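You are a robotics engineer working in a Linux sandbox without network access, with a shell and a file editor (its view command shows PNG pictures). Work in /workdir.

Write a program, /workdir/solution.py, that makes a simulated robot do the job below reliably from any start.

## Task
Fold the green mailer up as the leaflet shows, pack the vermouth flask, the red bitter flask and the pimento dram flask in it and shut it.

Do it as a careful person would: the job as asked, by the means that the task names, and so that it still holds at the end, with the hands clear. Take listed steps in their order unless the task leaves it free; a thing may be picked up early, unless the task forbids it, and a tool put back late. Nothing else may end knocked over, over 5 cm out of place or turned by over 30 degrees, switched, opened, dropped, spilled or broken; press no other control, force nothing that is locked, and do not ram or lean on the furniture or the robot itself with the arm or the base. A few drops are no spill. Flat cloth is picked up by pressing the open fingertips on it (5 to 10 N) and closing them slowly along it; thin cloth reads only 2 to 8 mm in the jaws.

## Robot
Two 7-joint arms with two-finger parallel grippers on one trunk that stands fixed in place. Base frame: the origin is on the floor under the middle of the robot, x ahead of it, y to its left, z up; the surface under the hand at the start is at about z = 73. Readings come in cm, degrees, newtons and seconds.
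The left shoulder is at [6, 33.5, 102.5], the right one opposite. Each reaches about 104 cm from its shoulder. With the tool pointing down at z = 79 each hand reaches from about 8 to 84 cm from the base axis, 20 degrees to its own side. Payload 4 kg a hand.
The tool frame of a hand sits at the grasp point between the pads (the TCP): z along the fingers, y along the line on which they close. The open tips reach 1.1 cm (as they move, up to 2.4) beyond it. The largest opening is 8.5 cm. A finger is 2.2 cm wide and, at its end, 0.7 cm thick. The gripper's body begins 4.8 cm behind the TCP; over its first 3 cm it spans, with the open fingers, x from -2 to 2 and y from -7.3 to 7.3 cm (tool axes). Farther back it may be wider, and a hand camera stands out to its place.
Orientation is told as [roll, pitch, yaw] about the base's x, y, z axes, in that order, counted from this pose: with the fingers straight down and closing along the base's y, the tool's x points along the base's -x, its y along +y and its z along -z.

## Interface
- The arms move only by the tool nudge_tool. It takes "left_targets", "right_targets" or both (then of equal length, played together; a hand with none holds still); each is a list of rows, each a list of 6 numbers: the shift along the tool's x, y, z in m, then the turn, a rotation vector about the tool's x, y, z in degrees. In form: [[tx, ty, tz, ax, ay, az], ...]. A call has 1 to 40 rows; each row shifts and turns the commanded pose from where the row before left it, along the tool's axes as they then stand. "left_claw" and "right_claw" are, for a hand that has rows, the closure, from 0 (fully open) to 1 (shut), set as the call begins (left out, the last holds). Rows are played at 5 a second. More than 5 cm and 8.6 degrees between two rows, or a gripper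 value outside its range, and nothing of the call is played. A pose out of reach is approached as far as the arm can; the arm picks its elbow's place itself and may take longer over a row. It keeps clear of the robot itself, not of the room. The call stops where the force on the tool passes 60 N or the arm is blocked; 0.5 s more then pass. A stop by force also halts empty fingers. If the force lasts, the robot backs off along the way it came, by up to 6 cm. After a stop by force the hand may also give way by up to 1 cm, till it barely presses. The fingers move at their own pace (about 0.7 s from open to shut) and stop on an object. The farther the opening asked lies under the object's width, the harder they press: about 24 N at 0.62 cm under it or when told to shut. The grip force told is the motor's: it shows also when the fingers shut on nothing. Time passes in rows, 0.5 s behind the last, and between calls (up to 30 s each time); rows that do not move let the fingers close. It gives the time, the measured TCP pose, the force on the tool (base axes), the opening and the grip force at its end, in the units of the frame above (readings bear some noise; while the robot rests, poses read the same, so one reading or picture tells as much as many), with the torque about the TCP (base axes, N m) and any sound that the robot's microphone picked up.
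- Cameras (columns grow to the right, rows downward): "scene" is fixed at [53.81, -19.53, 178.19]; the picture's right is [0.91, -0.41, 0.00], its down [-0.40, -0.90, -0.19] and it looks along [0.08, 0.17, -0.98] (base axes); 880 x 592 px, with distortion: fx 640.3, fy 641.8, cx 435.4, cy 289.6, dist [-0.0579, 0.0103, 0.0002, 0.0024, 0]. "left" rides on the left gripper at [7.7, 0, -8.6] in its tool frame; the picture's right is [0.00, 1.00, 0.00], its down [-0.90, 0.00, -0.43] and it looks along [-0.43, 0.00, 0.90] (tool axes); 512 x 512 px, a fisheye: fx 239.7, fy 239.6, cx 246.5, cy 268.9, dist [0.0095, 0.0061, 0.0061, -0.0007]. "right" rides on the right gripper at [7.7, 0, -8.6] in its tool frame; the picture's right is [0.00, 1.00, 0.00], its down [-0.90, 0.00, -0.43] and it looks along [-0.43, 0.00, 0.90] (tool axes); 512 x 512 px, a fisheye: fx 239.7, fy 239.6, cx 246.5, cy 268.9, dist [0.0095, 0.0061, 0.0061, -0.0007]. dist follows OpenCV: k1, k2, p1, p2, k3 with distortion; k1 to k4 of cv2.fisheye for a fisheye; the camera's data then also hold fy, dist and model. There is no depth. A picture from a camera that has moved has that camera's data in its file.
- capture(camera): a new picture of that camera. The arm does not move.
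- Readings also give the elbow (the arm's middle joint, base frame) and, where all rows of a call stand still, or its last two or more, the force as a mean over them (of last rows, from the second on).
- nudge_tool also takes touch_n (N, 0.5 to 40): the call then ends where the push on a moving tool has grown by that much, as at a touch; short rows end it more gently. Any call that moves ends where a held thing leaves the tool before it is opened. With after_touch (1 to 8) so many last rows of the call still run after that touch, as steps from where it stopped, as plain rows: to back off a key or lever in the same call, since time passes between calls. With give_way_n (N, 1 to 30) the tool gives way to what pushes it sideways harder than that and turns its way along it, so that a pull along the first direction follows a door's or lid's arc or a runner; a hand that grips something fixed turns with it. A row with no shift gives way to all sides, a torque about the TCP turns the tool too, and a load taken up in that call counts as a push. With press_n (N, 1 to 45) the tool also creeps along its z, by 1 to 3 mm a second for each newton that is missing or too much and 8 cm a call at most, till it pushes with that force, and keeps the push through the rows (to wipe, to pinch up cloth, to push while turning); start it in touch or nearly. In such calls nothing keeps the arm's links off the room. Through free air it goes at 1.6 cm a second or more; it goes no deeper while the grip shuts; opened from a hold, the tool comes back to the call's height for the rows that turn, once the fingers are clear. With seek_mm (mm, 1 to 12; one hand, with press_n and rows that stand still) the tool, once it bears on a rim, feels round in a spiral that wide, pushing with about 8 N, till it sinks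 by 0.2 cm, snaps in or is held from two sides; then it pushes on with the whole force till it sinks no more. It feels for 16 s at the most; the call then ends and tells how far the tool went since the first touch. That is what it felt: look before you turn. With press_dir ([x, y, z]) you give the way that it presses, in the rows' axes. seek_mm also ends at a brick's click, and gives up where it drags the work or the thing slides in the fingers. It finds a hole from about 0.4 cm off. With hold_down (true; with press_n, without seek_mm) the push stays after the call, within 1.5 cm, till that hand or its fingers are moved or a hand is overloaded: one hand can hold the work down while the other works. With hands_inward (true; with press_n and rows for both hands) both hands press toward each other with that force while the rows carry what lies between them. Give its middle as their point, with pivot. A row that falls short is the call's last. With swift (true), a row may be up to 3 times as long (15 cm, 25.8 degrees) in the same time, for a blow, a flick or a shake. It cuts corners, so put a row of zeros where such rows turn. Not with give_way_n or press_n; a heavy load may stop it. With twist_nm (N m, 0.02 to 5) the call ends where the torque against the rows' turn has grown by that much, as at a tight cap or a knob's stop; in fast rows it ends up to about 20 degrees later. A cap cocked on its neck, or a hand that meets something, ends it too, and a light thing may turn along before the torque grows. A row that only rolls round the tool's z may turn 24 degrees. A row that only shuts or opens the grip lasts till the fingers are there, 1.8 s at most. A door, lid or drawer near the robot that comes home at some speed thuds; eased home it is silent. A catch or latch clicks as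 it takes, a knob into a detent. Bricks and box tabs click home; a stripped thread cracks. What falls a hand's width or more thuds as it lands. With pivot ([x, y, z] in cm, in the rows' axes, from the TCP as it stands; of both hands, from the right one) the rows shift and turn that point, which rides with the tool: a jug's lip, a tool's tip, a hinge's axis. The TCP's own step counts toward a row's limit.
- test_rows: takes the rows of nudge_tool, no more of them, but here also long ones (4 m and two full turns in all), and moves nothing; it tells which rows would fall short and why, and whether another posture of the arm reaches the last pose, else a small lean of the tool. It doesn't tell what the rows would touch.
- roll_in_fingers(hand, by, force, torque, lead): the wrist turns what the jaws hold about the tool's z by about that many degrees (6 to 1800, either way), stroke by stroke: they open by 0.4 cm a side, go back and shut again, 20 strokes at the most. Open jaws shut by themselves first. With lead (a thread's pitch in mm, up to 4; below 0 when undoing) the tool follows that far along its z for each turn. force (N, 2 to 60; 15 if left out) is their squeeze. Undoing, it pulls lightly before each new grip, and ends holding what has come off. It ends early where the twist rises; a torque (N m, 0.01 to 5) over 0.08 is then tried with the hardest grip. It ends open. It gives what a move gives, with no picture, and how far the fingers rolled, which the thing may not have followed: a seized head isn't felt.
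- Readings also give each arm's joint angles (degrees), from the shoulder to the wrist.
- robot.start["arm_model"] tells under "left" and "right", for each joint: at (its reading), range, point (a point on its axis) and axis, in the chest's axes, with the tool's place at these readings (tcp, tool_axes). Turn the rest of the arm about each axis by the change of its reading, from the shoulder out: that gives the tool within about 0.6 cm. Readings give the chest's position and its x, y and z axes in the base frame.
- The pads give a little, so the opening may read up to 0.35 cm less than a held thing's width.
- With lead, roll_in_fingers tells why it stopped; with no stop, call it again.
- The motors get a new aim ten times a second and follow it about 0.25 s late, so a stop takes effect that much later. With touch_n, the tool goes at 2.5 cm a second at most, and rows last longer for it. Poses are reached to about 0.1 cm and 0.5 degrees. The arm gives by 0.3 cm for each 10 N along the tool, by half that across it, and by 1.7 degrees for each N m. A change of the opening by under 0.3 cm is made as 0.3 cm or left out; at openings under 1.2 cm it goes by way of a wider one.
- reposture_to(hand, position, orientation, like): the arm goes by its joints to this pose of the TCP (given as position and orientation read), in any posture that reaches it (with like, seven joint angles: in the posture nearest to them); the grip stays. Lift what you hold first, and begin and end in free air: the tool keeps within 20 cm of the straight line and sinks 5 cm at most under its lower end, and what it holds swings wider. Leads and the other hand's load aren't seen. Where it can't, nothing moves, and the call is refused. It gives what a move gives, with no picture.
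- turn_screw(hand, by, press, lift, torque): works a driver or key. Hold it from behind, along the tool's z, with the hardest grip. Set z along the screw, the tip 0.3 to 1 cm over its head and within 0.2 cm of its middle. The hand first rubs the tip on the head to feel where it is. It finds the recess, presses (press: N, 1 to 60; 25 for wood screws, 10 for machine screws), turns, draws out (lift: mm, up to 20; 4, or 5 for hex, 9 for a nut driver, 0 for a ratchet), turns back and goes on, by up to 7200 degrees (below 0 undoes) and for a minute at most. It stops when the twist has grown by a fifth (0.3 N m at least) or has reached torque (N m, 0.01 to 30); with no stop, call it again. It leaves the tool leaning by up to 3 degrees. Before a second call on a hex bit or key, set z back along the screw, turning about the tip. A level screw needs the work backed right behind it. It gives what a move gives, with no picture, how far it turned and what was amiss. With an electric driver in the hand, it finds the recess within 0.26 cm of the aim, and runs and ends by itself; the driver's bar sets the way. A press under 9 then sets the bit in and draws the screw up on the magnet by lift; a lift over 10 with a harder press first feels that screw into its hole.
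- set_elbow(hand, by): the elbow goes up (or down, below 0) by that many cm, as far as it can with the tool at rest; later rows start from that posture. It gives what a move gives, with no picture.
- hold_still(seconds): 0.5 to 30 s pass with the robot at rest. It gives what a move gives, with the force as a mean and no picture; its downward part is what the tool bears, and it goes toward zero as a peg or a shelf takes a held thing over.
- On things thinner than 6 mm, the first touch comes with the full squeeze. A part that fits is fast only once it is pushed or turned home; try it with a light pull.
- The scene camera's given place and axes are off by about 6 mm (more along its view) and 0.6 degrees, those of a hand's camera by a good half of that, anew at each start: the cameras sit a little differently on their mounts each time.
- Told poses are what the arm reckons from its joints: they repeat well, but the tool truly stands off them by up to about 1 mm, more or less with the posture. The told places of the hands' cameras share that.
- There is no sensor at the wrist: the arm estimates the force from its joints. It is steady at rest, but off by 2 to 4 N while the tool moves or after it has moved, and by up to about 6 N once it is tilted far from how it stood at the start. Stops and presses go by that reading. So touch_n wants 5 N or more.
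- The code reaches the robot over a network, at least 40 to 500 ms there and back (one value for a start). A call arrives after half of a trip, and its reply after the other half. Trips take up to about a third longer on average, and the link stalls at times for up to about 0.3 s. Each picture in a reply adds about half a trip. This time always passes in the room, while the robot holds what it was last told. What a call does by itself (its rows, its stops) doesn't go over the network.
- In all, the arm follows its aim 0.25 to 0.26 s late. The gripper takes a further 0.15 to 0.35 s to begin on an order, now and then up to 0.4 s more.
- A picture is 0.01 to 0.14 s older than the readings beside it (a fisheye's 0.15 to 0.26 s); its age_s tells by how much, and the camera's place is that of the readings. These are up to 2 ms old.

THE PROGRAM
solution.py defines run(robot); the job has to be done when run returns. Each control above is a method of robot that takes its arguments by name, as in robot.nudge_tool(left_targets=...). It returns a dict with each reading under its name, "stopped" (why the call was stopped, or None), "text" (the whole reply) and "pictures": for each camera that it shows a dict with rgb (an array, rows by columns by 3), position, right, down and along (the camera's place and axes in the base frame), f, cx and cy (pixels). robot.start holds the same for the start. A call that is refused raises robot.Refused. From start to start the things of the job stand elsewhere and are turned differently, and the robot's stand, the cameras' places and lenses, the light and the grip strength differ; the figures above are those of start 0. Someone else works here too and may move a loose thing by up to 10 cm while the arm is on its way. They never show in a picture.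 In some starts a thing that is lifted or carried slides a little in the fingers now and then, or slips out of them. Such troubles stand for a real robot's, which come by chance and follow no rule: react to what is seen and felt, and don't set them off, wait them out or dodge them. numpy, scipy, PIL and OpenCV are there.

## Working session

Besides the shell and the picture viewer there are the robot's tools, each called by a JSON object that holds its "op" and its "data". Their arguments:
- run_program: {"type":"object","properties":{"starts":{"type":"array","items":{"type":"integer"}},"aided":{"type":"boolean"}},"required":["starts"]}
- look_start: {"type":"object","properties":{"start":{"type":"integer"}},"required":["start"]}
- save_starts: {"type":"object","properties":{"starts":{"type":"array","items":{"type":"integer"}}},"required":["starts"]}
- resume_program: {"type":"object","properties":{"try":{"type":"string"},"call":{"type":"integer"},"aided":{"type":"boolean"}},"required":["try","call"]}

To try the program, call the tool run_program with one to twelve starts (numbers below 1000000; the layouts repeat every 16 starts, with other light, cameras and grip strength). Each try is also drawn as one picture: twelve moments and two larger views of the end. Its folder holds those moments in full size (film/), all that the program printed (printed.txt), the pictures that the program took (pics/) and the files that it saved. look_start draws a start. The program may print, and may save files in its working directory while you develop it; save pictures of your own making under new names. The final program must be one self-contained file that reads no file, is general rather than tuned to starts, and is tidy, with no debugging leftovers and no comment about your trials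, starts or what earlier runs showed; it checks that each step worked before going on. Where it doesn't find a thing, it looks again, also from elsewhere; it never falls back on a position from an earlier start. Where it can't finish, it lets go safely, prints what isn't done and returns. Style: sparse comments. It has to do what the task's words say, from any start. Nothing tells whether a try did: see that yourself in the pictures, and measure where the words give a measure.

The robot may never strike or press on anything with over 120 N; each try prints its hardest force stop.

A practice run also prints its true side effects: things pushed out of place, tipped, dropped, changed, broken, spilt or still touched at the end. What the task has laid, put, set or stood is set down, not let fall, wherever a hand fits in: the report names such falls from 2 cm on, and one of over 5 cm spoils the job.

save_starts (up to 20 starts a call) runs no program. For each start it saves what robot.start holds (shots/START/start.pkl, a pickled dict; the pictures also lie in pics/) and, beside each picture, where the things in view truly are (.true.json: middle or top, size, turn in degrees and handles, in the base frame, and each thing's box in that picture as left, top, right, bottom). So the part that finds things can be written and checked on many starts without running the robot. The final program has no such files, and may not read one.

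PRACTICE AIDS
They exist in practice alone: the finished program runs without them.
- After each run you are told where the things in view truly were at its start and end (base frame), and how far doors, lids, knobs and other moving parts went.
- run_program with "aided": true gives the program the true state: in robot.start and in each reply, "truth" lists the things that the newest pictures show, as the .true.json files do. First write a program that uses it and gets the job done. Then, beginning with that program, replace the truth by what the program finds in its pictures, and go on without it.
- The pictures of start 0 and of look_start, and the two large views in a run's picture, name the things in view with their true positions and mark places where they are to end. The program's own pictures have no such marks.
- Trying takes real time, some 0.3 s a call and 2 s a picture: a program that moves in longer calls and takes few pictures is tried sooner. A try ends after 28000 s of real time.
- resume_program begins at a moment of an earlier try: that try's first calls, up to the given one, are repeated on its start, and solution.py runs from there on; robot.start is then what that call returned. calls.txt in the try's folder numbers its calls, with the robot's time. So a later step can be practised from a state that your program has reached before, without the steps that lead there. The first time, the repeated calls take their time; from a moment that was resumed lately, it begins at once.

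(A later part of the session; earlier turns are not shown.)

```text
truly, at the start (base frame, cm): green mailer middle [48.9, 10.4, 73.1], turned -69.0 degrees; vermouth flask middle [34.1, -29.0, 74.1], turned 177.0 degrees; green mailer inside top [49.3, 10.6, 73.3], turned -69.0 degrees; red bitter flask middle [31.5, -18.2, 74.1], turned 67.0 degrees; pimento dram flask middle [46.2, -14.8, 74.1], turned 45.0 degrees; green mailer left back ear middle [52.4, 24.8, 73.1], turned to 0.0 degrees (shut 90.0, open 0.0); green mailer left outer wall middle [44.3, 22.2, 73.1], turned to -0.0 degrees (shut 90.0, open 0.0); green mailer back wall middle [57.0, 13.6, 73.1], turned to -0.0 degrees (shut 90.0, open 0.0); green mailer left wall top middle [43.2, 25.0, 73.1], turned to 0.0 degrees (shut 90.0, open 0.0); green mailer left inner wall middle [42.0, 27.8, 73.1], turned to 0.0 degrees (shut 90.0, open 0.0); green mailer left lid wing middle [61.1, 26.7, 73.1], turned to 0.0 degrees (shut 90.0, open 0.0); green mailer lid middle [64.8, 16.7, 73.1], turned to -0.0 degrees (shut 90.0, open 0.0); green mailer left front ear middle [36.5, 18.6, 73.1], turned to -0.0 degrees (shut 90.0, open 0.0); green mailer front wall middle [40.9, 7.3, 73.1], turned to 0.0 degrees (shut 90.0, open 0.0); green mailer right inner wall middle [55.7, -7.0, 73.1], turned to 0.0 degrees (shut 90.0, open 0.0); green mailer right back ear middle [61.2, 2.3, 73.1], turned to 0.0 degrees (shut 90.0, open 0.0)
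truly, at the end (base frame, cm): green mailer middle [44.7, 12.2, 73.1], turned -83.0 degrees; green mailer right wall top middle [45.8, 2.7, 78.6], turned to 93.0 degrees (shut 90.0, open 0.0); green mailer left wall top middle [43.6, 21.6, 78.6], turned to 92.6 degrees (shut 90.0, open 0.0); green mailer right outer wall middle [45.8, 2.4, 75.9], turned to 89.5 degrees (shut 90.0, open 0.0); green mailer right lid wing middle [45.7, 3.6, 76.4], turned to 93.1 degrees (shut 90.0, open 0.0); green mailer right inner wall middle [45.8, 3.1, 75.9], turned to 86.3 degrees (shut 90.0, open 0.0); green mailer left outer wall middle [43.6, 22.0, 75.9], turned to 89.5 degrees (shut 90.0, open 0.0); green mailer left lid wing middle [43.7, 20.7, 76.4], turned to 91.9 degrees (shut 90.0, open 0.0); green mailer left inner wall middle [43.7, 21.3, 75.9], turned to 86.6 degrees (shut 90.0, open 0.0); green mailer lid middle [44.7, 12.2, 78.4], turned to 90.9 degrees (shut 90.0, open 0.0); green mailer front wall middle [38.8, 11.5, 75.9], turned to 89.0 degrees (shut 90.0, open 0.0); green mailer tuck flap middle [39.1, 11.5, 75.8], turned to 88.6 degrees (shut 90.0, open 0.0); green mailer back wall middle [50.5, 12.8, 75.9], turned to 91.4 degrees (shut 90.0, open 0.0)
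truly, parts that move: green mailer left back ear turns from 90 (shut) to 0 (open) degrees: 0 at the start, -1.9 to 153.4 on the way, 89.5 at the end; green mailer left outer wall turns from 90 (shut) to 0 (open) degrees: -0 at the start, -0 to 90.5 on the way, 89.5 at the end; green mailer back wall turns from 90 (shut) to 0 (open) degrees: -0 at the start, -0 to 135.2 on the way, 91.4 at the end; green mailer left wall top turns from 90 (shut) to 0 (open) degrees: 0 at the start, -0.1 to 98.9 on the way, 92.6 at the end; green mailer left inner wall turns from 90 (shut) to 0 (open) degrees: 0 at the start, 0 to 110 on the way, 86.6 at the end; green mailer left lid wing turns from 90 (shut) to 0 (open) degrees: 0 at the start, 0 to 157.3 on the way, 91.9 at the end; green mailer lid turns from 90 (shut) to 0 (open) degrees: -0 at the start, -7.8 to 91 on the way, 90.9 at the end; green mailer left front ear turns from 90 (shut) to 0 (open) degrees: -0 at the start, -0 to 154.5 on the way, 89.5 at the end

start 110: the program ran to its end; ended at 757 s after 418 calls; force stops 0; side effects: none; picture: runs/055_start110/film.png
truly, at the start (base frame, cm): green mailer middle [40.5, 25.8, 73.2], turned -119.0 degrees; vermouth flask middle [61.5, -10.5, 74.1], turned -28.0 degrees; green mailer inside top [40.9, 25.6, 73.3], turned -119.0 degrees; red bitter flask middle [38.3, 1.2, 74.1], turned 67.0 degrees; pimento dram flask middle [35.8, -20.5, 74.1], turned -5.0 degrees; green mailer right lid wing middle [50.4, 8.0, 73.1], turned to 0.0 degrees (shut 90.0, open 0.0); green mailer left outer wall middle [46.7, 36.8, 73.2], turned to 0.0 degrees (shut 90.0, open 0.0); green mailer left front ear middle [39.0, 40.5, 73.2], turned to -0.0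 degrees (shut 90.0, open 0.0); green mailer left wall top middle [48.2, 39.5, 73.2], turned to -0.0 degrees (shut 90.0, open 0.0); green mailer front wall middle [33.0, 30.0, 73.2], turned to -0.0 degrees (shut 90.0, open 0.0); green mailer left inner wall middle [49.7, 42.1, 73.2], turned to 0.0 degrees (shut 90.0, open 0.0); green mailer left back ear middle [53.9, 32.2, 73.2], turned to -0.0 degrees (shut 90.0, open 0.0); green mailer back wall middle [48.1, 21.5, 73.2], turned to -0.1 degrees (shut 90.0, open 0.0); green mailer right back ear middle [42.1, 11.0, 73.2], turned to -0.0 degrees (shut 90.0, open 0.0); green mailer left lid wing middle [60.9, 26.7, 73.1], turned to 0.0 degrees (shut 90.0, open 0.0); green mailer tuck flap middle [62.6, 13.4, 73.2], turned to -0.0 degrees (shut 90.0, open 0.0)
truly, at the end (base frame, cm): green mailer right wall top middle [42.6, 7.3, 78.6], turned to 92.8 degrees (shut 90.0, open 0.0); green mailer left wall top middle [42.7, 26.4, 78.6], turned to 92.7 degrees (shut 90.0, open 0.0); green mailer right outer wall middle [42.6, 7.0, 75.9], turned to 89.5 degrees (shut 90.0, open 0.0); green mailer left outer wall middle [42.7, 26.7, 75.9], turned to 89.5 degrees (shut 90.0, open 0.0); green mailer right lid wing middle [42.6, 8.2, 76.4], turned to 93.0 degrees (shut 90.0, open 0.0); green mailer right inner wall middle [42.6, 7.7, 75.9], turned to 86.4 degrees (shut 90.0, open 0.0); green mailer left lid wing middle [42.7, 25.4, 76.4], turned to 93.2 degrees (shut 90.0, open 0.0); green mailer left inner wall middle [42.7, 26.0, 75.9], turned to 86.6 degrees (shut 90.0, open 0.0); green mailer lid middle [42.7, 16.8, 78.4], turned to 91.1 degrees (shut 90.0, open 0.0); green mailer front wall middle [36.8, 16.9, 75.9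], turned to 89.2 degrees (shut 90.0, open 0.0); green mailer tuck flap middle [37.1, 16.9, 75.8], turned to 88.5 degrees (shut 90.0, open 0.0); green mailer back wall middle [48.5, 16.8, 75.9], turned to 91.2 degrees (shut 90.0, open 0.0)
truly, parts that move: green mailer right lid wing turns from 90 (shut) to 0 (open) degrees: 0 at the start, 0 to 159 on the way, 93 at the end; green mailer left outer wall turns from 90 (shut) to 0 (open) degrees: 0 at the start, -0.1 to 90.5 on the way, 89.5 at the end; green mailer left front ear turns from 90 (shut) to 0 (open) degrees: -0 at the start, -0 to 156.6 on the way, 89.5 at the end; green mailer left wall top turns from 90 (shut) to 0 (open) degrees: -0 at the start, -0.1 to 99.3 on the way, 92.7 at the end; green mailer front wall turns from 90 (shut) to 0 (open) degrees: -0 at the start, -0 to 132.4 on the way, 89.2 at the end; green mailer left inner wall turns from 90 (shut) to 0 (open) degrees: 0 at the start, 0 to 108.6 on the way, 86.6 at the end; green mailer left back ear turns from 90 (shut) to 0 (open) degrees: -0 at the start, -1.8 to 154.4 on the way, 89.5 at the end; green mailer back wall turns from 90 (shut) to 0 (open) degrees: -0.1 at the start, -0.1 to 135.2 on the way, 91.2 at the end

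start 111: the program ran to its end; ended at 826 s after 475 calls; force stops 0; side effects: none; picture: runs/055_start111/film.png
truly, at the start (base frame, cm): green mailer middle [35.5, 15.2, 73.1], turned -101.0 degrees; vermouth flask middle [49.9, -30.6, 74.1], turned 149.0 degrees; green mailer inside top [35.9, 15.1, 73.3], turned -101.0 degrees; red bitter flask middle [35.5, -25.7, 74.1], turned 79.0 degrees; pimento dram flask middle [39.6, -14.8, 74.1], turned -65.0 degrees; green mailer back wall middle [44.0, 13.5, 73.1], turned to -0.0 degrees (shut 90.0, open 0.0); green mailer left back ear middle [46.2, 25.4, 73.1], turned to 0.0 degrees (shut 90.0, open 0.0); green mailer lid middle [52.3, 11.8, 73.1], turned to -0.0 degrees (shut 90.0, open 0.0); green mailer left outer wall middle [38.0, 27.5, 73.1], turned to -0.0 degrees (shut 90.0, open 0.0); green mailer left lid wing middle [54.6, 22.3, 73.1], turned to 0.0 degrees (shut 90.0, open 0.0); green mailer left wall top middle [38.6, 30.6, 73.1], turned to 0.0 degrees (shut 90.0, open 0.0); green mailer right back ear middle [41.5, 1.7, 73.1], turned to 0.0 degrees (shut 90.0, open 0.0); green mailer front wall middle [27.1, 16.9, 73.1], turned to 0.0 degrees (shut 90.0, open 0.0); green mailer right outer wall middle [33.1, 2.8, 73.1], turned to -0.0 degrees (shut 90.0, open 0.0); green mailer right lid wing middle [50.4, 1.3, 73.1], turned to 0.0 degrees (shut 90.0, open 0.0); green mailer left inner wall middle [39.2, 33.5, 73.1], turned to 0.0 degrees (shut 90.0, open 0.0)
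truly, at the end (base frame, cm): green mailer middle [41.2, 13.8, 73.2], turned -77.0 degrees; vermouth flask middle [41.1, 18.8, 74.4], turned -78.0 degrees; green mailer inside top [41.6, 13.9, 73.3], turned -77.0 degrees; red bitter flask middle [42.9, 7.1, 74.4], turned -78.0 degrees; pimento dram flask middle [41.9, 12.9, 74.4], turned -76.0 degrees; green mailer left lid wing middle [40.4, 24.6, 82.7], turned to -1.1 degrees (shut 90.0, open 0.0); green mailer right lid wing middle [43.5, 5.4, 81.2], turned to 90.5 degrees (shut 90.0, open 0.0); green mailer left wall top middle [39.0, 23.0, 78.6], turned to 95.0 degrees (shut 90.0, open 0.0); green mailer right wall top middle [43.4, 4.5, 78.6], turned to 91.7 degrees (shut 90.0, open 0.0); green mailer left outer wall middle [39.0, 23.4, 75.9], turned to 89.5 degrees (shut 90.0, open 0.0); green mailer left inner wall middle [39.1, 22.7, 75.9], turned to 85.2 degrees (shut 90.0, open 0.0); green mailer right outer wall middle [43.5, 4.2, 75.9], turned to 89.5 degrees (shut 90.0, open 0.0); green mailer tuck flap middle [36.8, 12.7, 85.4], turned to 69.8 degrees (shut 90.0, open 0.0); green mailer lid middle [42.9, 14.2, 82.6], turned to 46.5 degrees (shut 90.0, open 0.0); green mailer back wall middle [47.0, 15.1, 75.9], turned to 90.1 degrees (shut 90.0, open 0.0); green mailer front wall middle [35.5, 12.4, 75.9], turned to 89.8 degrees (shut 90.0, open 0.0)
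truly, parts that move: green mailer back wall turns from 90 (shut) to 0 (open) degrees: -0 at the start, -0 to 135.2 on the way, 90.1 at the end; green mailer left back ear turns from 90 (shut) to 0 (open) degrees: 0 at the start, -1.8 to 157.2 on the way, 89.5 at the end; green mailer lid turns from 90 (shut) to 0 (open) degrees: -0 at the start, -6.8 to 77.2 on the way, 46.5 at the end; green mailer left outer wall turns from 90 (shut) to 0 (open) degrees: -0 at the start, -0 to 90.5 on the way, 89.5 at the end; green mailer left lid wing turns from 90 (shut) to 0 (open) degrees: 0 at the start, -14.6 to 1.4 on the way, -1.1 at the end; green mailer left wall top turns from 90 (shut) to 0 (open) degrees: 0 at the start, -0.1 to 99.2 on the way, 95 at the end; green mailer right back ear turns from 90 (shut) to 0 (open) degrees: 0 at the start, -1.4 to 156 on the way, 89.5 at the end; green mailer front wall turns from 90 (shut) to 0 (open) degrees: 0 at the start, 0 to 131.4 on the way, 89.8 at the end
the tuck has not gone in
Stopped, as the card does not stay as folded. Not done: shut the lid.
```

```bash
cd /workdir; ls runs/055_start111; ls runs/055_start111/pics | head -80; cat runs/055_start111/printed.txt; wc -l runs/055_start111/calls.txt
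```

```text
calls.txt
film
film.png
pics
printed.txt
solution.py
000_left.json
000_left.png
000_right.json
000_right.png
000_scene.json
000_scene.png
012_scene.json
012_scene.png
013_left.json
013_left.png
014_right.json
014_right.png
018_right.json
018_right.png
034_scene.json
034_scene.png
035_left.json
035_left.png
036_right.json
036_right.png
043_scene.json
043_scene.png
044_left.json
044_left.png
045_right.json
045_right.png
047_scene.json
047_scene.png
048_left.json
048_left.png
049_right.json
049_right.png
056_scene.json
056_scene.png
057_left.json
057_left.png
058_right.json
058_right.png
059_scene.json
059_scene.png
061_left.json
061_left.png
062_right.json
062_right.png
065_left.json
065_left.png
066_right.json
066_right.png
069_left.json
069_left.png
070_right.json
070_right.png
074_scene.json
074_scene.png
075_left.json
075_left.png
076_right.json
076_right.png
093_scene.json
093_scene.png
094_left.json
094_left.png
095_right.json
095_right.png
106_scene.json
106_scene.png
107_left.json
107_left.png
108_right.json
108_right.png
112_scene.json
112_scene.png
113_left.json
113_left.png
114_right.json
114_right.png
121_scene.json
121_scene.png
122_left.json
122_left.png
the tuck has not gone in
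Stopped, as the card does not stay as folded. Not done: shut the lid.
475 runs/055_start111/calls.txt
```

```bash
cd /workdir; cat dev/p4_job.py
```

```text
# ---------------------------------------------------------------- the job

CAMERAS = ("scene", "left", "right")
REST = {s: tip((20 * s, -2, 21), rot(X, 15) @ lean(s, 45, CAM_FRONT)) for s in SIDE}
WORK_AREA = mirrored([(12, -16), (12, -12), (28.5, -12), (28.5, 12), (18, 12), (18, 31)])
# Where the wrists come nearest to the shoulders and farthest from them.
WRISTS = {LEFT: [(-48, 9, 23), (-41, -10, 21), (-31, -11, 46), (-23, -6, 33)],
          RIGHT: [(2, 5, 55), (34, 25, 21), (44, 25, 29), (14, -14, 33), (43, -10, 22)]}
# Points that should lie over bare table, and how much each matters.
TABLE_NEEDED = np.array(
    [(x, y, 1) for x in range(-24, 25, 3) for y in np.arange(-8.5, 30) if y < 9 or -15 < x < 22]
    + [(x, y, 0.03) for x in range(28, 38) for y in range(-6, 20, 3)])
DRAG_SPOTS = mirrored([(0, -8), (12, -8.5), (18.5, 0), (12, 8.5), (10.7, 18.5), (0, 25)])
GRIP_AT = -0.8
GRIP_HEIGHT = 0.75
PACK_Y = 0.3
CLEAR_OF_LID = 26.5
LOW, OVER_WALLS = 3.2, 7.0


def placed(state, points):
    """Points given in the mailer's frame, in the base frame."""
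    origin, turn = frame_of(state)
    points = np.asarray(points, float)
    return origin + points @ turn.T[:points.shape[-1]]


def reach_margin(s, wrists):
    distance = np.linalg.norm(wrists - SHOULDER[s], axis=-1)
    return np.minimum(distance - 24, 72 - distance)


def drag_path(start, goal):
    """The blank turns at whichever end is nearer to the robot, clear of what stands behind."""
    near = min(start["x"], goal["x"])
    turn = (start["yaw"] - goal["yaw"] + 115) % 360 - 115
    stops = np.array([(start["x"], start["y"], goal["yaw"] + turn), (near, start["y"], goal["yaw"] + turn),
                      (near, goal["y"], goal["yaw"]), (goal["x"], goal["y"], goal["yaw"])])
    path = [stops[0]]
    for a, b in zip(stops, stops[1:]):
        path += list(np.linspace(a, b, 1 + math.ceil(np.max(np.abs(b - a) / (2, 2, 5))))[1:])
    return [{**start, "x": x, "y": y, "yaw": yaw} for x, y, yaw in path]


def drag_stroke(path, spots):
    """The two spots that the hands can follow farthest along the path, and that part of it."""
    tracks = np.array([placed(state, spots) for state in path]).swapaxes(0, 1)

    def merit(pair):
        left, right = tracks[pair[0]], tracks[pair[1]]
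        margin = np.minimum.reduce([left[:, 1] - right[:, 1] - 19, np.minimum(left, right)[:, 0] - 26,
                                    reach_margin(LEFT, left + 34 * Z), reach_margin(RIGHT, right + 34 * Z)])
        count = int(np.argmin(np.append(margin, -1) > 0))
        return count, np.linalg.norm(left[0] - right[0]) + min(margin[:max(count, 1)].min(), 5)

    pair = max(np.ndindex(len(tracks), len(tracks)), key=merit)
    return {LEFT: spots[pair[0]], RIGHT: spots[pair[1]]}, path[:merit(pair)[0]]


def jaws_at_wall(s, tilt, width, height, outer=9.95):
    """Jaws across a side wall, told by the outer fingertip."""
    cos, sin = cos_sin(tilt)
    return tip((s * (outer - cos * width / 2), 0, height + sin * width / 2),
               lean(s, tilt, CAM_FRONT), width)


def jaws_rolling(s, bend, tilt, along, width=5.2):
    """The inner fingertip on the inner wall, bent over so far; the other stays outside."""
    cos, sin = cos_sin(bend)
    off = 0.3 + 0.7 * max(cos_sin(bend + tilt)[0], 0)
    x, z = 9.55 - along * sin + off * cos, 5.8 + along * cos + off * sin
    cos, sin = cos_sin(tilt)
    return jaws_at_wall(s, tilt, width, z - width * sin, max(x + width * cos, 9.95))


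def jaws_on_lid(angle, tilt, width):
    """The far fingertip on the lid, tipped forward so far; the near one reaches over the tuck."""
    point = np.array([1, 5.85, 5.65]) + rot(X, angle) @ (0, 0.15, 8.15)
    return tip(point - rot(X, tilt) @ Y * width / 2, rot(X, tilt) @ CAM_IN[RIGHT], width)


class Edge:
    """The free edge of a flat flap. One fingertip rubs it up by first, the other slips under it."""

    def __init__(self, turn, crease, out, length, first, width=5.0, low=-0.05):
        self.turn, self.crease, self.out = turn, np.array(crease), out
        self.length, self.first, self.width, self.low = length, first, width, low

    def pose(self, height, rubber, under, tilt=0):
        """From the edge's height, and each fingertip's height and depth past the edge."""
        along, span = np.cross(Z, self.out), self.width + 0.7
        reach, slope = math.sqrt(self.length**2 - height**2), math.tan(math.radians(tilt))
        a, b = (self.crease + self.out * (reach - depth - (height - z) * slope) + Z * z + along * side
                for side, (z, depth) in ((-span / 2, rubber), (span / 2, under)))
        y, z = unit(b - a), rot(along, tilt) @ -Z
        z = unit(z - y * (z @ y))
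        y *= np.sign(y @ self.turn[:, 1])
        x = np.cross(y, z)
        return tip((a + b) / 2 + 1.1 * x * np.sign(x @ self.out), np.column_stack([x, y, z]), self.width)

    def beside(self, *places):
        return [self.pose(0, (z, depth), (z, depth - 0.4)) for z, depth in places]

    def rubbing(self, bite):
        path = [self.pose(0, (self.low, bite), (self.low, -0.4))] * 3
        return path + [self.pose(z, (z, bite), (self.low, -0.4)) for z in self.first * np.array([0.5, 1, 1])]

    def lifting(self, top, bite, push):
        first = self.first
        path = [self.pose(first, (first, rubber), (self.low, under))
                for rubber, under in ((bite, 0), (bite, push), (-0.3, push))]
        for angle in np.linspace(math.degrees(math.asin(first / self.length)), top, 11)[1:]:
            height = self.length * cos_sin(angle)[1]
            z = height - np.interp(angle, (25, 45), (first, max(first, 1.3)))
            depth = push * np.interp(angle, (15, 35), (1, 0.2))
            path.append(self.pose(height, (z, np.interp(angle, (15, 30), (-0.3, depth))), (z, depth),
                                  np.interp(z, (0.1, 1.2), (0, 15))))
        return path

    def lowering(self, top):
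        return [self.pose(z, (z - 1.3, 0), (z - 1.3, 0), 15)
                for z in self.length * np.sin(np.radians(np.linspace(top, 17, 4)[1:]))]


class Job:
    def __init__(self, robot):
        self.robot, self.arms = robot, Arms(robot)
        self.mounts = {camera: np.zeros(6) for camera in CAMERAS}
        self.box = self.table = None
        self.site = {"x": 45, "y": 10, "yaw": -90}
        self.flasks, self.seen, self.snapped = {}, [], set()
        self.repeat = 0

    # ------------------------------------------------------------ looking

    def view(self, camera):
        return View(camera, self.robot.capture(camera=camera)["pictures"][camera], self.mounts)

    def views(self):
        return [self.view(camera) for camera in CAMERAS]

    def adopt(self, state):
        self.box = state
        self.arms.origin, self.arms.turn = frame_of(state)

    def rolled(self):
        return [s for s in SIDE if self.box[SIDE[s] + " outer"] > 80]

    def look(self, *guesses):
        """Updates the mailer's pose and creases and gives how far it has moved."""
        views, before = self.views(), self.box
        names = {name for guess in guesses for name in guess if not name.endswith(("top", "inner"))}
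        springy = ["lid"] if self.rolled() else ["front", "back", "lid"] if before["back"] > 40 else []
        spreads = {"x": 1, "y": 1, "yaw": 3, **dict.fromkeys(springy, 4), **dict.fromkeys(sorted(names), 6)}
        start = before
        for _ in range(2):
            states = [search(views, {**start, **guess}, dict.fromkeys(sorted(names), 25), pull=0.4)
                      for guess in (*guesses, {})]
            state, support = refine(views, max(states, key=lambda s: agreement(views, s)), spreads)
            if support > 0.8:
                break
            start = relocate(views, state)
        if support < 0.55:
            raise Failed("the mailer is not seen as expected")
        self.adopt(state)
        self.seen = views
        return math.hypot(state["x"] - before["x"], state["y"] - before["y"])

    def look_round(self, *guesses):
        """Looks with the hands at rest, and from elsewhere if the mailer is not made out."""
        for place in (None, (27, -6, 27), (24, 6, 31)):
            if place:
                self.arms.travel_both({s: [self.at_site(tip(np.multiply(place, (s, 1, 1)), REST[s][1]))] * 2
                                       for s in SIDE})
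                guesses += ({name: self.box[name] for name in FLAT},)
            try:
                self.look(*guesses)
                break
            except Failed as trouble:
                print(trouble)
        else:
            raise Failed("the mailer is lost from sight")
        if place:
            self.arms.travel_both({s: [self.at_site(REST[s])] * 2 for s in SIDE})

    def watch_flasks(self):
        lost = [kind for kind, found in self.flasks.items()
                if all(focus_flask(view, kind, found)[0] < 0.7 for view in self.seen)]
        if lost:
            self.flasks.update(find_flasks(self.seen, lost))

    def survey(self):
        """Finds the blank, the flasks and the room on the table."""
        self.arms.origin, self.arms.turn = frame_of(self.site)
        views = [View(c, self.robot.start["pictures"][c], self.mounts) for c in CAMERAS]
        for spread, ahead in ((28, 0), (18, 10), (34, -6), (None, None)):
            state, support = find_blank(views)
            self.flasks = find_flasks(views, FLASKS)
            if support > 0.8 and (len(self.flasks) == len(FLASKS) or spread is None):
                break
            if spread is None:
                raise Failed("the flat mailer is not found")
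            self.arms.travel_both({s: [tip((s * spread, ahead, 30), CAM_FRONT)] * 2 for s in SIDE})
            views = self.views()
        self.adopt(state)
        self.table = open_table(views, state)
        self.choose_site()

    def site_cost(self, site):
        """Small where both hands reach all round the mailer and the table is bare."""
        def bare(points):
            column, row = np.clip(cells(placed(site, points)), 0, np.array(ROOM.shape[1::-1]) - 1).T
            return self.table[row, column] > 0

        margin = min(reach_margin(s, placed(site, WRISTS[s])).min() for s in SIDE)
        inner, outer = bare([(0, -10), (0, -13.5)])
        return (TABLE_NEEDED[:, 2] @ ~bare(TABLE_NEEDED[:, :2]) + max(4.5 - margin, 0) ** 2
                + (0 if outer else 12 if inner else 5) + 0.15 * abs(wrap(site["yaw"] + 90))
                + 0.25 * abs(site["y"] - 13))

    def choose_site(self):
        sites = [{"x": x, "y": y, "yaw": yaw}
                 for x in np.arange(36, 58, 0.5) for y in range(4, 19) for yaw in (-90, -95, -100)]
        self.site = min(sites, key=self.site_cost)

    def calibrate(self):
        """Fits each camera's mount to the flat blank, seen with the hands turned three ways."""
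        views = [self.view("scene")]
        for path_of in (lambda s: [tip((17 * s, 4, 21), lean(s, 25, CAM_IN[s]))] * 2,
                        lambda s: [tip((16 * s, -2, 22), CAM_BACK)] * 2,
                        lambda s: [tip((18 * s, -2, 22), CAM_IN[s]), REST[s], REST[s]]):
            self.arms.travel_both({s: path_of(s) for s in SIDE}, 0)
            views += [self.view(side) for side in SIDE.values()]
        state, support = refine(views, self.box, {"x": 1, "y": 1, "yaw": 3}, calibrate=True)
        if support < 0.9:
            raise Failed("the views of the blank disagree")
        self.adopt(state)

    # ------------------------------------------------------------ between steps

    def at_site(self, pose):
        """A pose told as if the mailer stood at its site."""
        origin, turn = frame_of(self.site)
        return self.arms.local((origin + turn @ pose[0], turn @ pose[1]))

    def rest(self, s, *via):
        self.arms.travel(s, [*via, self.at_site(REST[s]), self.at_site(REST[s])])

    def stand_up(self, s, height):
        point, turn = self.arms.pose(s)
        upright = turn[2, 2] < -0.93
        if point[2] < height or not upright:
            point[2] = max(point[2], height)
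            self.arms.travel(s, [(point, turn if upright else self.at_site(tip(point, CAM_FRONT))[1])])

    def rest_upright(self, s):
        """To rest from any upright pose in free air."""
        self.arms.travel(s, self.arms.spin_to(s, self.at_site(tip((20 * s, -4, 22), CAM_FRONT))))
        self.rest(s)

    def withdraw(self):
        """Takes both hands clear from wherever they are."""
        for s in (RIGHT, LEFT):
            self.arms.aim[s] = self.arms.measured(s)
            point, turn = pose = self.arms.pose(s)
            if gap(pose, self.at_site(REST[s]))[0] < 2:
                continue
            if 0.2 < self.arms.width(s) < 4.5:
                self.arms.play({s: [pose] * 3}, {s: self.arms.width(s) + 1.5})
            self.arms.play({s: [shifted(pose, Z - 6 * turn[:, 2])]}, {})
            self.arms.aim[s] = self.arms.measured(s)
            point = self.arms.pose(s)[0]
            high = np.array([point[0], point[1], max(point[2], 25)])
            self.arms.play({s: [(high, turn)]}, {})
            self.arms.aim[s] = self.arms.measured(s)
            try:
                (self.rest_upright if turn[2, 2] < -0.93 else self.rest)(s)
            except Failed:
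                self.arms.reposture(s)
                self.rest_upright(s)

    def give_up(self):
        """Lowers a held flask till it bears, and takes the hands clear."""
        if self.holds_flask():
            pose = self.arms.pose(RIGHT)
            self.arms.play({RIGHT: [shifted(pose, -pose[0][2] * Z)]}, {}, step=0.4, resumes=0, touch_n=8)
        self.withdraw()

    def attempt(self, act, guesses, done):
        """Does a step and looks at the result, again if need be."""
        for repeat in range(3):
            if done():
                return
            self.repeat = repeat
            try:
                self.keep_in_place()
                act()
            except Failed as trouble:
                print(trouble)
                self.withdraw()
            self.look_round(*guesses)
        if not done():
            raise Failed("the card does not stay as folded")

    def hold(self, s, x, y, turn, above=8):
        """Holds the card to the table with the shut fingers."""
        low = CARD + 1.1 * abs(turn[2, 0]) + 0.7 * abs(turn[2, 1])
        self.arms.move(s, [tip((x, y, low + z), turn) for z in (above, 0.4)], 0)
        self.arms.press(s, tip((x, y, low + 0.1), turn), 35, hold_down=True)

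    def check_still(self, *guesses):
        if self.look(*guesses) > 1.2:
            raise Failed("the mailer has been moved")

    def unpin(self, s, way):
        self.arms.let_up(s)
        self.rest(s, shifted(self.arms.pose(s), way))

    def pin_base(self, s):
        turn = lean(s, 35, CAM_IN[s])
        self.arms.travel(s, [tip((14 * s, -3, 16), turn), tip((4 * s, -2, 13), turn)], 0)
        self.hold(s, 2 * s, -1, turn, above=6)
        self.check_still()

    def unpin_base(self, s):
< truncated lines 326-650 >
...s.move(RIGHT, [behind(a) for a in np.linspace(140, 55, 12)])
        self.rest(RIGHT, shifted(self.arms.pose(RIGHT), 16 * X + 2 * Y + 3 * Z))
        self.unpin(LEFT, np.array([-8, 0, 4]))

    def fold_front_wall(self):
        turn = rot(X, 8) @ lean(RIGHT, 10, CAM_BACK)

        def pushing(angle):
            cos, sin = cos_sin(angle)
            radius = 5.4 if angle <= 90 else 3.8
            z = np.interp(angle, (15, 56, 90, 91, 130), (-1, -1.2, -1.6, 0, 0.15))
            corner = np.array([-3, -5.9 - radius * cos - 0.15 * sin, z + 0.15 + radius * sin - 0.15 * cos])
            return tip(corner - 1.1 * turn[:, 0], turn)

        holder = lean(LEFT, 55, CAM_FRONT)
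        self.arms.travel(LEFT, [tip((-20, 0, 12), holder), tip((-13, 2.5, 7), holder)], 0)
        self.hold(LEFT, -8, 2.5, holder, above=3)
        self.check_still()
        self.to_front()
        if self.box["front"] < 10:
            self.break_front_crease((12, 14, 10)[self.repeat])
        if self.box["front"] > 8:
            self.arms.travel(RIGHT, [shifted(pushing(15), -1.5 * Y)], 0)
            self.arms.move(RIGHT, [pushing(a) for a in (*np.linspace(15, 90, 8), 100, 112, 124, 135, 138)])
            self.arms.wait(8)
            self.arms.move(RIGHT, [pushing(a) for a in np.linspace(135, 55, 8)])
        self.from_front()
        self.unpin(LEFT, np.array([-12, -2, 8]))

    def sweep(self, s, turn, crease, toward, radius, angles):
        """Shut fingers behind a flap with an upright crease, folding it toward +Y or -Y."""
        path = []
        for angle in angles:
            cos, sin = cos_sin(angle)
            reach = np.interp(angle, (80, 95), (radius, radius - 0.35))
            path.append(tip(crease + reach * np.array([s * cos, toward * sin, 0])
                            + 0.15 * np.array([s * sin, -toward * cos, 0])
                            - toward * 1.1 * np.clip(4 * cos, -1, 1) * Y, turn))
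        return path

    def fold_ears(self, s):
        turn = lean(s, 55, CAM_FRONT)
        self.pin_base(-s)
        self.arms.travel(s, [tip((22 * s, -6, 10), turn)], 0)
        for wall, toward in (("front", 1), ("back", -1)):
            out = 5.9 + 2.2 / math.tan(math.radians(np.clip(self.box[wall], 64, 78) - 1))
            crease = np.array([9.9 * s, -toward * out, 2.2])
            entry = self.sweep(s, turn, crease, toward, 4, [-25])[0]
            self.arms.travel(s, [shifted(entry, 4 * s * X + Z), entry])
            self.arms.move(s, self.sweep(s, turn, crease, toward, 4, np.linspace(-15, 160, 14)))
            self.arms.wait(6)
            self.arms.move(s, self.sweep(s, turn, crease, toward, 4, np.linspace(150, 70, 5))
                           + [tip((17.5 * s, 0, 3), turn)])
        self.rest(s)
        self.unpin_base(-s)

    def raise_side(self, s, start, top):
        def under(angle):
            cos, sin = cos_sin(angle)
            return tip((s * (10.35 + 10.3 * cos), 0, 10.3 * sin - 0.4),
                       lean(s, np.interp(angle, (18, 45), (43, 55)), CAM_FRONT))

        entry = under(start)
        self.arms.travel(s, [shifted(entry, 5 * s * X + 3 * Z), shifted(entry, 3 * s * X - Z)], 0)
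        self.arms.move(s, [shifted(entry, -Z)] + [under(a) for a in np.linspace(start, top, 9)])
        return under

    def lift_side(self, s):
        """Gives the side flap a set, so that a finger can get behind it."""
        self.pin_base(-s)
        if self.box[SIDE[s] + " outer"] < 15:
            self.arms.travel(s, [tip((23 * s, 0, 14), CAM_IN[s])], 5.6)
            self.lift_edge(s, Edge(CAM_IN[s], 9.8 * s * X, s * X, 11.9, 1.2, 5.6), 65, (0.55, 0.8, 1.05))
        under = self.raise_side(s, 18, 92)
        self.arms.wait(2)
        self.rest(s, under(60), under(35), shifted(under(35), 4 * s * X))
        self.unpin_base(-s)

    def pin_ears(self, s):
        """Drawing the ears of one end together holds the front and back walls just short of upright."""
        def astride(width, x, z):
            return tip((x * s, 0.15, z), CAM_IN[s], width)

        self.arms.travel(s, [shifted(astride(JAWS, 13, 13), -2 * Y)], JAWS)
        for stages in (((6.8, 9.4, 5.2), (5.2, 9.1, 4.9)), ((6.8, 9.4, 5.2),)):
            self.arms.move(s, [astride(self.arms.width(s), 9.6, 7.5)])
            self.arms.move(s, [astride(JAWS, 9.6, 7.5)] * 3 + [astride(JAWS, 9.6, 5.5)], JAWS)
            for width, x, z in stages:
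                self.arms.move(s, [astride(width, x, z)] * 2, width)
        self.arms.press(s, self.arms.pose(s), 14, hold_down=True)
        if self.look({"front": 87, "back": 87}) > 1.2 or min(self.box["front"], self.box["back"]) < 80:
            raise Failed("the walls are not held upright")

    def roll_side(self, s):
        """Rolls the side wall over the ears."""
        arms = self.arms
        start = max(self.box[SIDE[s] + " outer"] - 12, 18)
        stages = [(15, 48, 4.8), (30, 41, 4.8), (45, 35, 4.8), (70, 33, 4.2), (90, 27, 4.2)]
        if self.box[SIDE[s] + " inner"] < 20:
            self.raise_side(s, start, 80)
            behind = jaws_rolling(s, 0, 55, 4.6)
            arms.move(s, [shifted(behind, 2.2 * s * X)] * 3 + [behind], 5.2)
        else:
            # A wall that has sprung back is bent already: the outer finger stands it up again.
            path = [jaws_at_wall(s, 58, 5.2, 4.4 * sin, 9.95 + 4.4 * cos)
                    for cos, sin in map(cos_sin, np.linspace(min(start, 45), 90, 6))]
            arms.travel(s, [shifted(path[0], 10 * s * X + 3 * Z)], 5.2)
            arms.move(s, path)
            stages = stages[3:]
        arms.move(s, [jaws_rolling(s, *stage) for stage in stages])
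        arms.move(s, [jaws_rolling(s, 92, 27, 2.3, 3.1)], 3.1)
        arms.move(s, [jaws_rolling(s, 115, 18, 2.5, 3.1), jaws_at_wall(s, 5, 3.1, 4)])

    def rolling_guesses(self, s):
        names = [f"{SIDE[s]} {name}" for name in ("outer", "top", "inner")]
        return {**dict.fromkeys(names, 90), "back": 88}, dict(zip(names, (52, 52, 64)))

    def snap_tabs(self, s):
        """Pinches the inner wall to the outer and drives its tabs down into the base."""
        arms, clicks = self.arms, self.arms.clicks
        arms.move(s, [jaws_at_wall(s, 0, 3.1, z) for z in (2.6, 0.9, 0.9)] + [jaws_at_wall(s, 0, 2, 1.1)])
        for _ in range(3):
            arms.move(s, [jaws_at_wall(s, 0, w, z)
                          for w, z in ((1.6, 1.3), (1.2, 1.5), *[(0.95, 1.8)] * 3)], 0)
            for z in (0.6, 0, -0.5):
                if arms.clicks > clicks or arms.play({s: [jaws_at_wall(s, 0, 0.95, z)] * 2}, {}):
                    break
            arms.move(s, [jaws_at_wall(s, 0, 1.4, 1.2)] * 3, 1.7)
            if arms.clicks > clicks:
                break
        # A wall that has not caught would wedge itself between half-open jaws.
        arms.move(s, [tip((10 * s, 0, 1.6), CAM_FRONT, JAWS)] * 4, JAWS)
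        arms.travel(s, [shifted(arms.pose(s), 9 * Z)])
        self.look(*self.rolling_guesses(s))
        if s not in self.rolled():
            return
        arms.travel(s, [tip((9.45 * s, 0, z), CAM_FRONT) for z in (9.5, 9, 8, 7.5, 6.4)], 0)
        arms.press(s, tip((9.45 * s, 0, 6), CAM_FRONT), 35)
        arms.wait(3)
        arms.let_up(s)
        if arms.clicks > clicks:
            self.snapped.add(s)

    def finish_side(self, s):
        (self.pin_base if -s in self.snapped else self.pin_ears)(-s)
        if s in self.rolled():
            self.arms.travel(s, [jaws_at_wall(s, 0, 3.1, z) for z in (14, 7)], 3.1)
        else:
            self.roll_side(s)
        self.snap_tabs(s)
        self.rest(s, shifted(self.arms.pose(s), 4 * Z))
        self.unpin(-s, np.array([-6 * s, -2, 12]))

    # ------------------------------------------------------------ shutting

    def pin_wall(self, s, y=-2.5):
        turn = lean(s, 42, CAM_FRONT)
        self.arms.travel(s, [tip((16 * s, -5, 13), turn)]
                         + [tip((9.1 * s, y, z), turn) for z in (8.5, 6.8)], 0)
        self.arms.press(s, tip((9.1 * s, y, 6.4), turn), 22, hold_down=True)
        self.check_still()

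    def unpin_wall(self, s):
        self.unpin(s, np.array([10 * s, -2, 6]))

    def fold_wing(self, s):
        turn, crease = lean(s, 70, CAM_FRONT), np.array([8.95 * s, 5.9, 10.3])
        self.pin_wall(-s)
        entry = self.sweep(s, turn, crease, -1, 3.6, [-35])[0]
        self.arms.travel(s, [tip((19 * s, 0, 12), turn), shifted(entry, 5 * s * X + Z), entry], 0)
        path = self.sweep(s, turn, crease, -1, 3.6, np.linspace(-15, 157 + 4 * self.repeat + s, 14))
        self.arms.move(s, [shifted(pose, y * Y) for pose, y in zip(path, np.linspace(-0.3, 0.7, 14))])
        self.arms.wait(6)
        self.rest(s, *self.sweep(s, turn, crease, -1, 3.6, np.linspace(150, 70, 5)),
                  tip((17.5 * s, 0, 11), turn))
        self.unpin_wall(-s)

    def lid_top(self):
        """The middle of the crease between lid and tuck."""
        hinge = np.array([0, 5.9, 0.15]) + rot(X, self.box["back"]) @ (5.5 * Y)
        return hinge + rot(X, self.box["back"] + self.box["lid"]) @ (11.45 * Y)

    def fold_tuck(self):
        """Turns the tuck over in a pinch from the side. It keeps spring enough to hold the lid shut."""
        arms, side_on = self.arms, lean(RIGHT, 72, CAM_IN[RIGHT])
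        self.pin_wall(LEFT)
        crease = self.lid_top()
        start = self.box["back"] + self.box["lid"] + self.box["tuck"] - 90

        def pinching(angle, x=5.4):
            return tip(crease + rot(X, angle) @ (x, 0, 2.9), rot(X, angle) @ side_on, 0.3)

        arms.travel(RIGHT, [tip((20, 0, 19), lean(RIGHT, 65, rot(Z, -45) @ CAM_FRONT)),
                            pinching(start, 16), pinching(start)], 5.1)
        arms.move(RIGHT, [pinching(start)] * 4, 0)
        arms.move(RIGHT, [pinching(a) for a in np.linspace(start, 118, 17)])
        arms.wait(5)
        arms.move(RIGHT, [pinching(a) for a in np.linspace(112, 72, 7)])
        arms.move(RIGHT, [pinching(72)] * 3, 2.1)
        self.rest(RIGHT, pinching(72, 18), tip((21, -2, 20), lean(RIGHT, 55, rot(Z, -45) @ CAM_FRONT)))
        self.unpin_wall(LEFT)

    def enter_tuck(self):
        """Squeezes the tuck toward the lid and swings both down till it is behind the front wall."""
        arms = self.arms
        self.pin_wall(LEFT, -5.1)
        start = self.box["back"] + self.box["lid"] - 90
        ajar = max(start + 2, 48)
        entry = jaws_on_lid(start - 7, 0, JAWS)
        arms.travel(RIGHT, [tip((18, 0, 25), CAM_IN[RIGHT]), shifted(entry, 9 * Z), entry], JAWS)
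        arms.move(RIGHT, [jaws_on_lid(a, min(ajar - 62, 0) * (a / ajar) ** 3, JAWS)
                          for a in np.linspace(start, ajar, 9)])
        for tilt, width in ((62, 7.4), (62, 6.3), (60, 5.2), (54, 4.6), (48, 4), (42, 3.3)):
            arms.move(RIGHT, [jaws_on_lid(ajar, ajar - tilt, width)] * 2, width)
        arms.move(RIGHT, [jaws_on_lid(a, a - 42, 3.3) for a in np.linspace(ajar, 73, 9)])
        self.unpin_wall(LEFT)
        self.look({"lid": 72, "tuck": 108}, {"lid": 72, "tuck": 65})
        if self.box["tuck"] < 88:
            raise Failed("the tuck has not gone in")
        for tilt, width in ((25, 3.9), (18, 4.4)):
            arms.move(RIGHT, [jaws_on_lid(74, tilt, width)] * 2, width)
        arms.move(RIGHT, [jaws_on_lid(a, tilt, 4.4) for a, tilt in ((76, 6), (79, 0), (83, -5), (87, -5))])

    def shut_lid(self):
        arms = self.arms
        if self.box["lid"] < 70:
            self.enter_tuck()
        elif lid_angle(self.seen, self.box):
            arms.travel(RIGHT, [tip((16, -3, 19), CAM_IN[RIGHT])]
                        + [shifted(jaws_on_lid(87, -5, 4.4), z * Z) for z in (9, 4.5, 3, 1.5, 0)], 4.4)
        else:
            raise Failed("the lid is not made out")
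        arms.play({RIGHT: [jaws_on_lid(99 + 4 * self.repeat, -5, 4.4)]}, {},
                  step=0.3, touch_n=15 + 8 * self.repeat)
        arms.wait(2)
        self.rest(RIGHT, *(shifted(arms.pose(RIGHT), z * Z) for z in (0.5, 1, 3, 6, 16)))

    def is_shut(self):
        return self.box["lid"] > 70 and (lid_angle(self.seen, self.box) or 0) >= 89

    # ------------------------------------------------------------ the whole

    def prepare(self):
        self.survey()
        for s in SIDE:
            self.arms.reposture(s)
            self.rest_upright(s)
        if self.site_cost(self.box) < self.site_cost(self.site) + 3:
            self.site = {key: self.box[key] for key in self.site}
        self.look_round()
        self.keep_in_place(3)
        self.calibrate()

    def steps(self):
        """What is to be done, by name and in order."""
        def fold(name, act, least, *guesses):
            return lambda: self.attempt(act, guesses, lambda: self.box[name] > least)

        def wing(s):
            return fold(SIDE[s] + " wing", lambda: self.fold_wing(s), 84, {SIDE[s] + " wing": 95})

        def ears(s):
            names = [f"{SIDE[s]} {wall} ear" for wall in ("front", "back")]
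            self.attempt(lambda: self.fold_ears(s), [{names[0]: 90, names[1]: 90, "front": 70, "back": 70}],
                         lambda: min(self.box[name] for name in names) > 50)

        def side(s):
            outer, top, inner = (f"{SIDE[s]} {name}" for name in ("outer", "top", "inner"))
            self.attempt(lambda: self.lift_side(s), [{outer: 45}], lambda: self.box[outer] > 25)
            self.attempt(lambda: self.finish_side(s), self.rolling_guesses(s),
                         lambda: s in self.rolled() and s in self.snapped)
            self.box.update({outer: 89.5, top: 90, inner: 90, "front": 90, "back": 89},
                            **{f"{SIDE[s]} {wall} ear": 90 for wall in ("front", "back")})

        return {
            "lay the blank ready": self.prepare,
            "fold the back wall up": fold("back", self.fold_back_wall, 62, {"back": 77}),
            "fold the front wall up": fold("front", self.fold_front_wall, 62, {"front": 77}, {"front": 14}),
            "fold the left ears in": lambda: ears(LEFT),
            "fold the right ears in": lambda: ears(RIGHT),
            "roll the right wall in": lambda: side(RIGHT),
            "roll the left wall in": lambda: side(LEFT),
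            "pack the flasks": self.pack,
            "fold the left wing in": wing(LEFT),
            "fold the tuck": fold("tuck", self.fold_tuck, 45, {"tuck": 68}),
            "fold the right wing in": wing(RIGHT),
            "shut the lid": lambda: self.attempt(
                self.shut_lid, [{"lid": 90, "tuck": 90}, {"lid": 50, "tuck": 70}], self.is_shut),
        }


def run(robot):
    job = Job(robot)
    steps = job.steps()
    try:
        for name in list(steps):
            steps[name]()
            del steps[name]
    except Exception as trouble:
        print(f"Stopped, as {trouble}. Not done: {', '.join(steps)}.")
        try:
            job.give_up()
        except (Failed, robot.Refused) as refusal:
            print(f"The hands are not clear: {refusal}")
```

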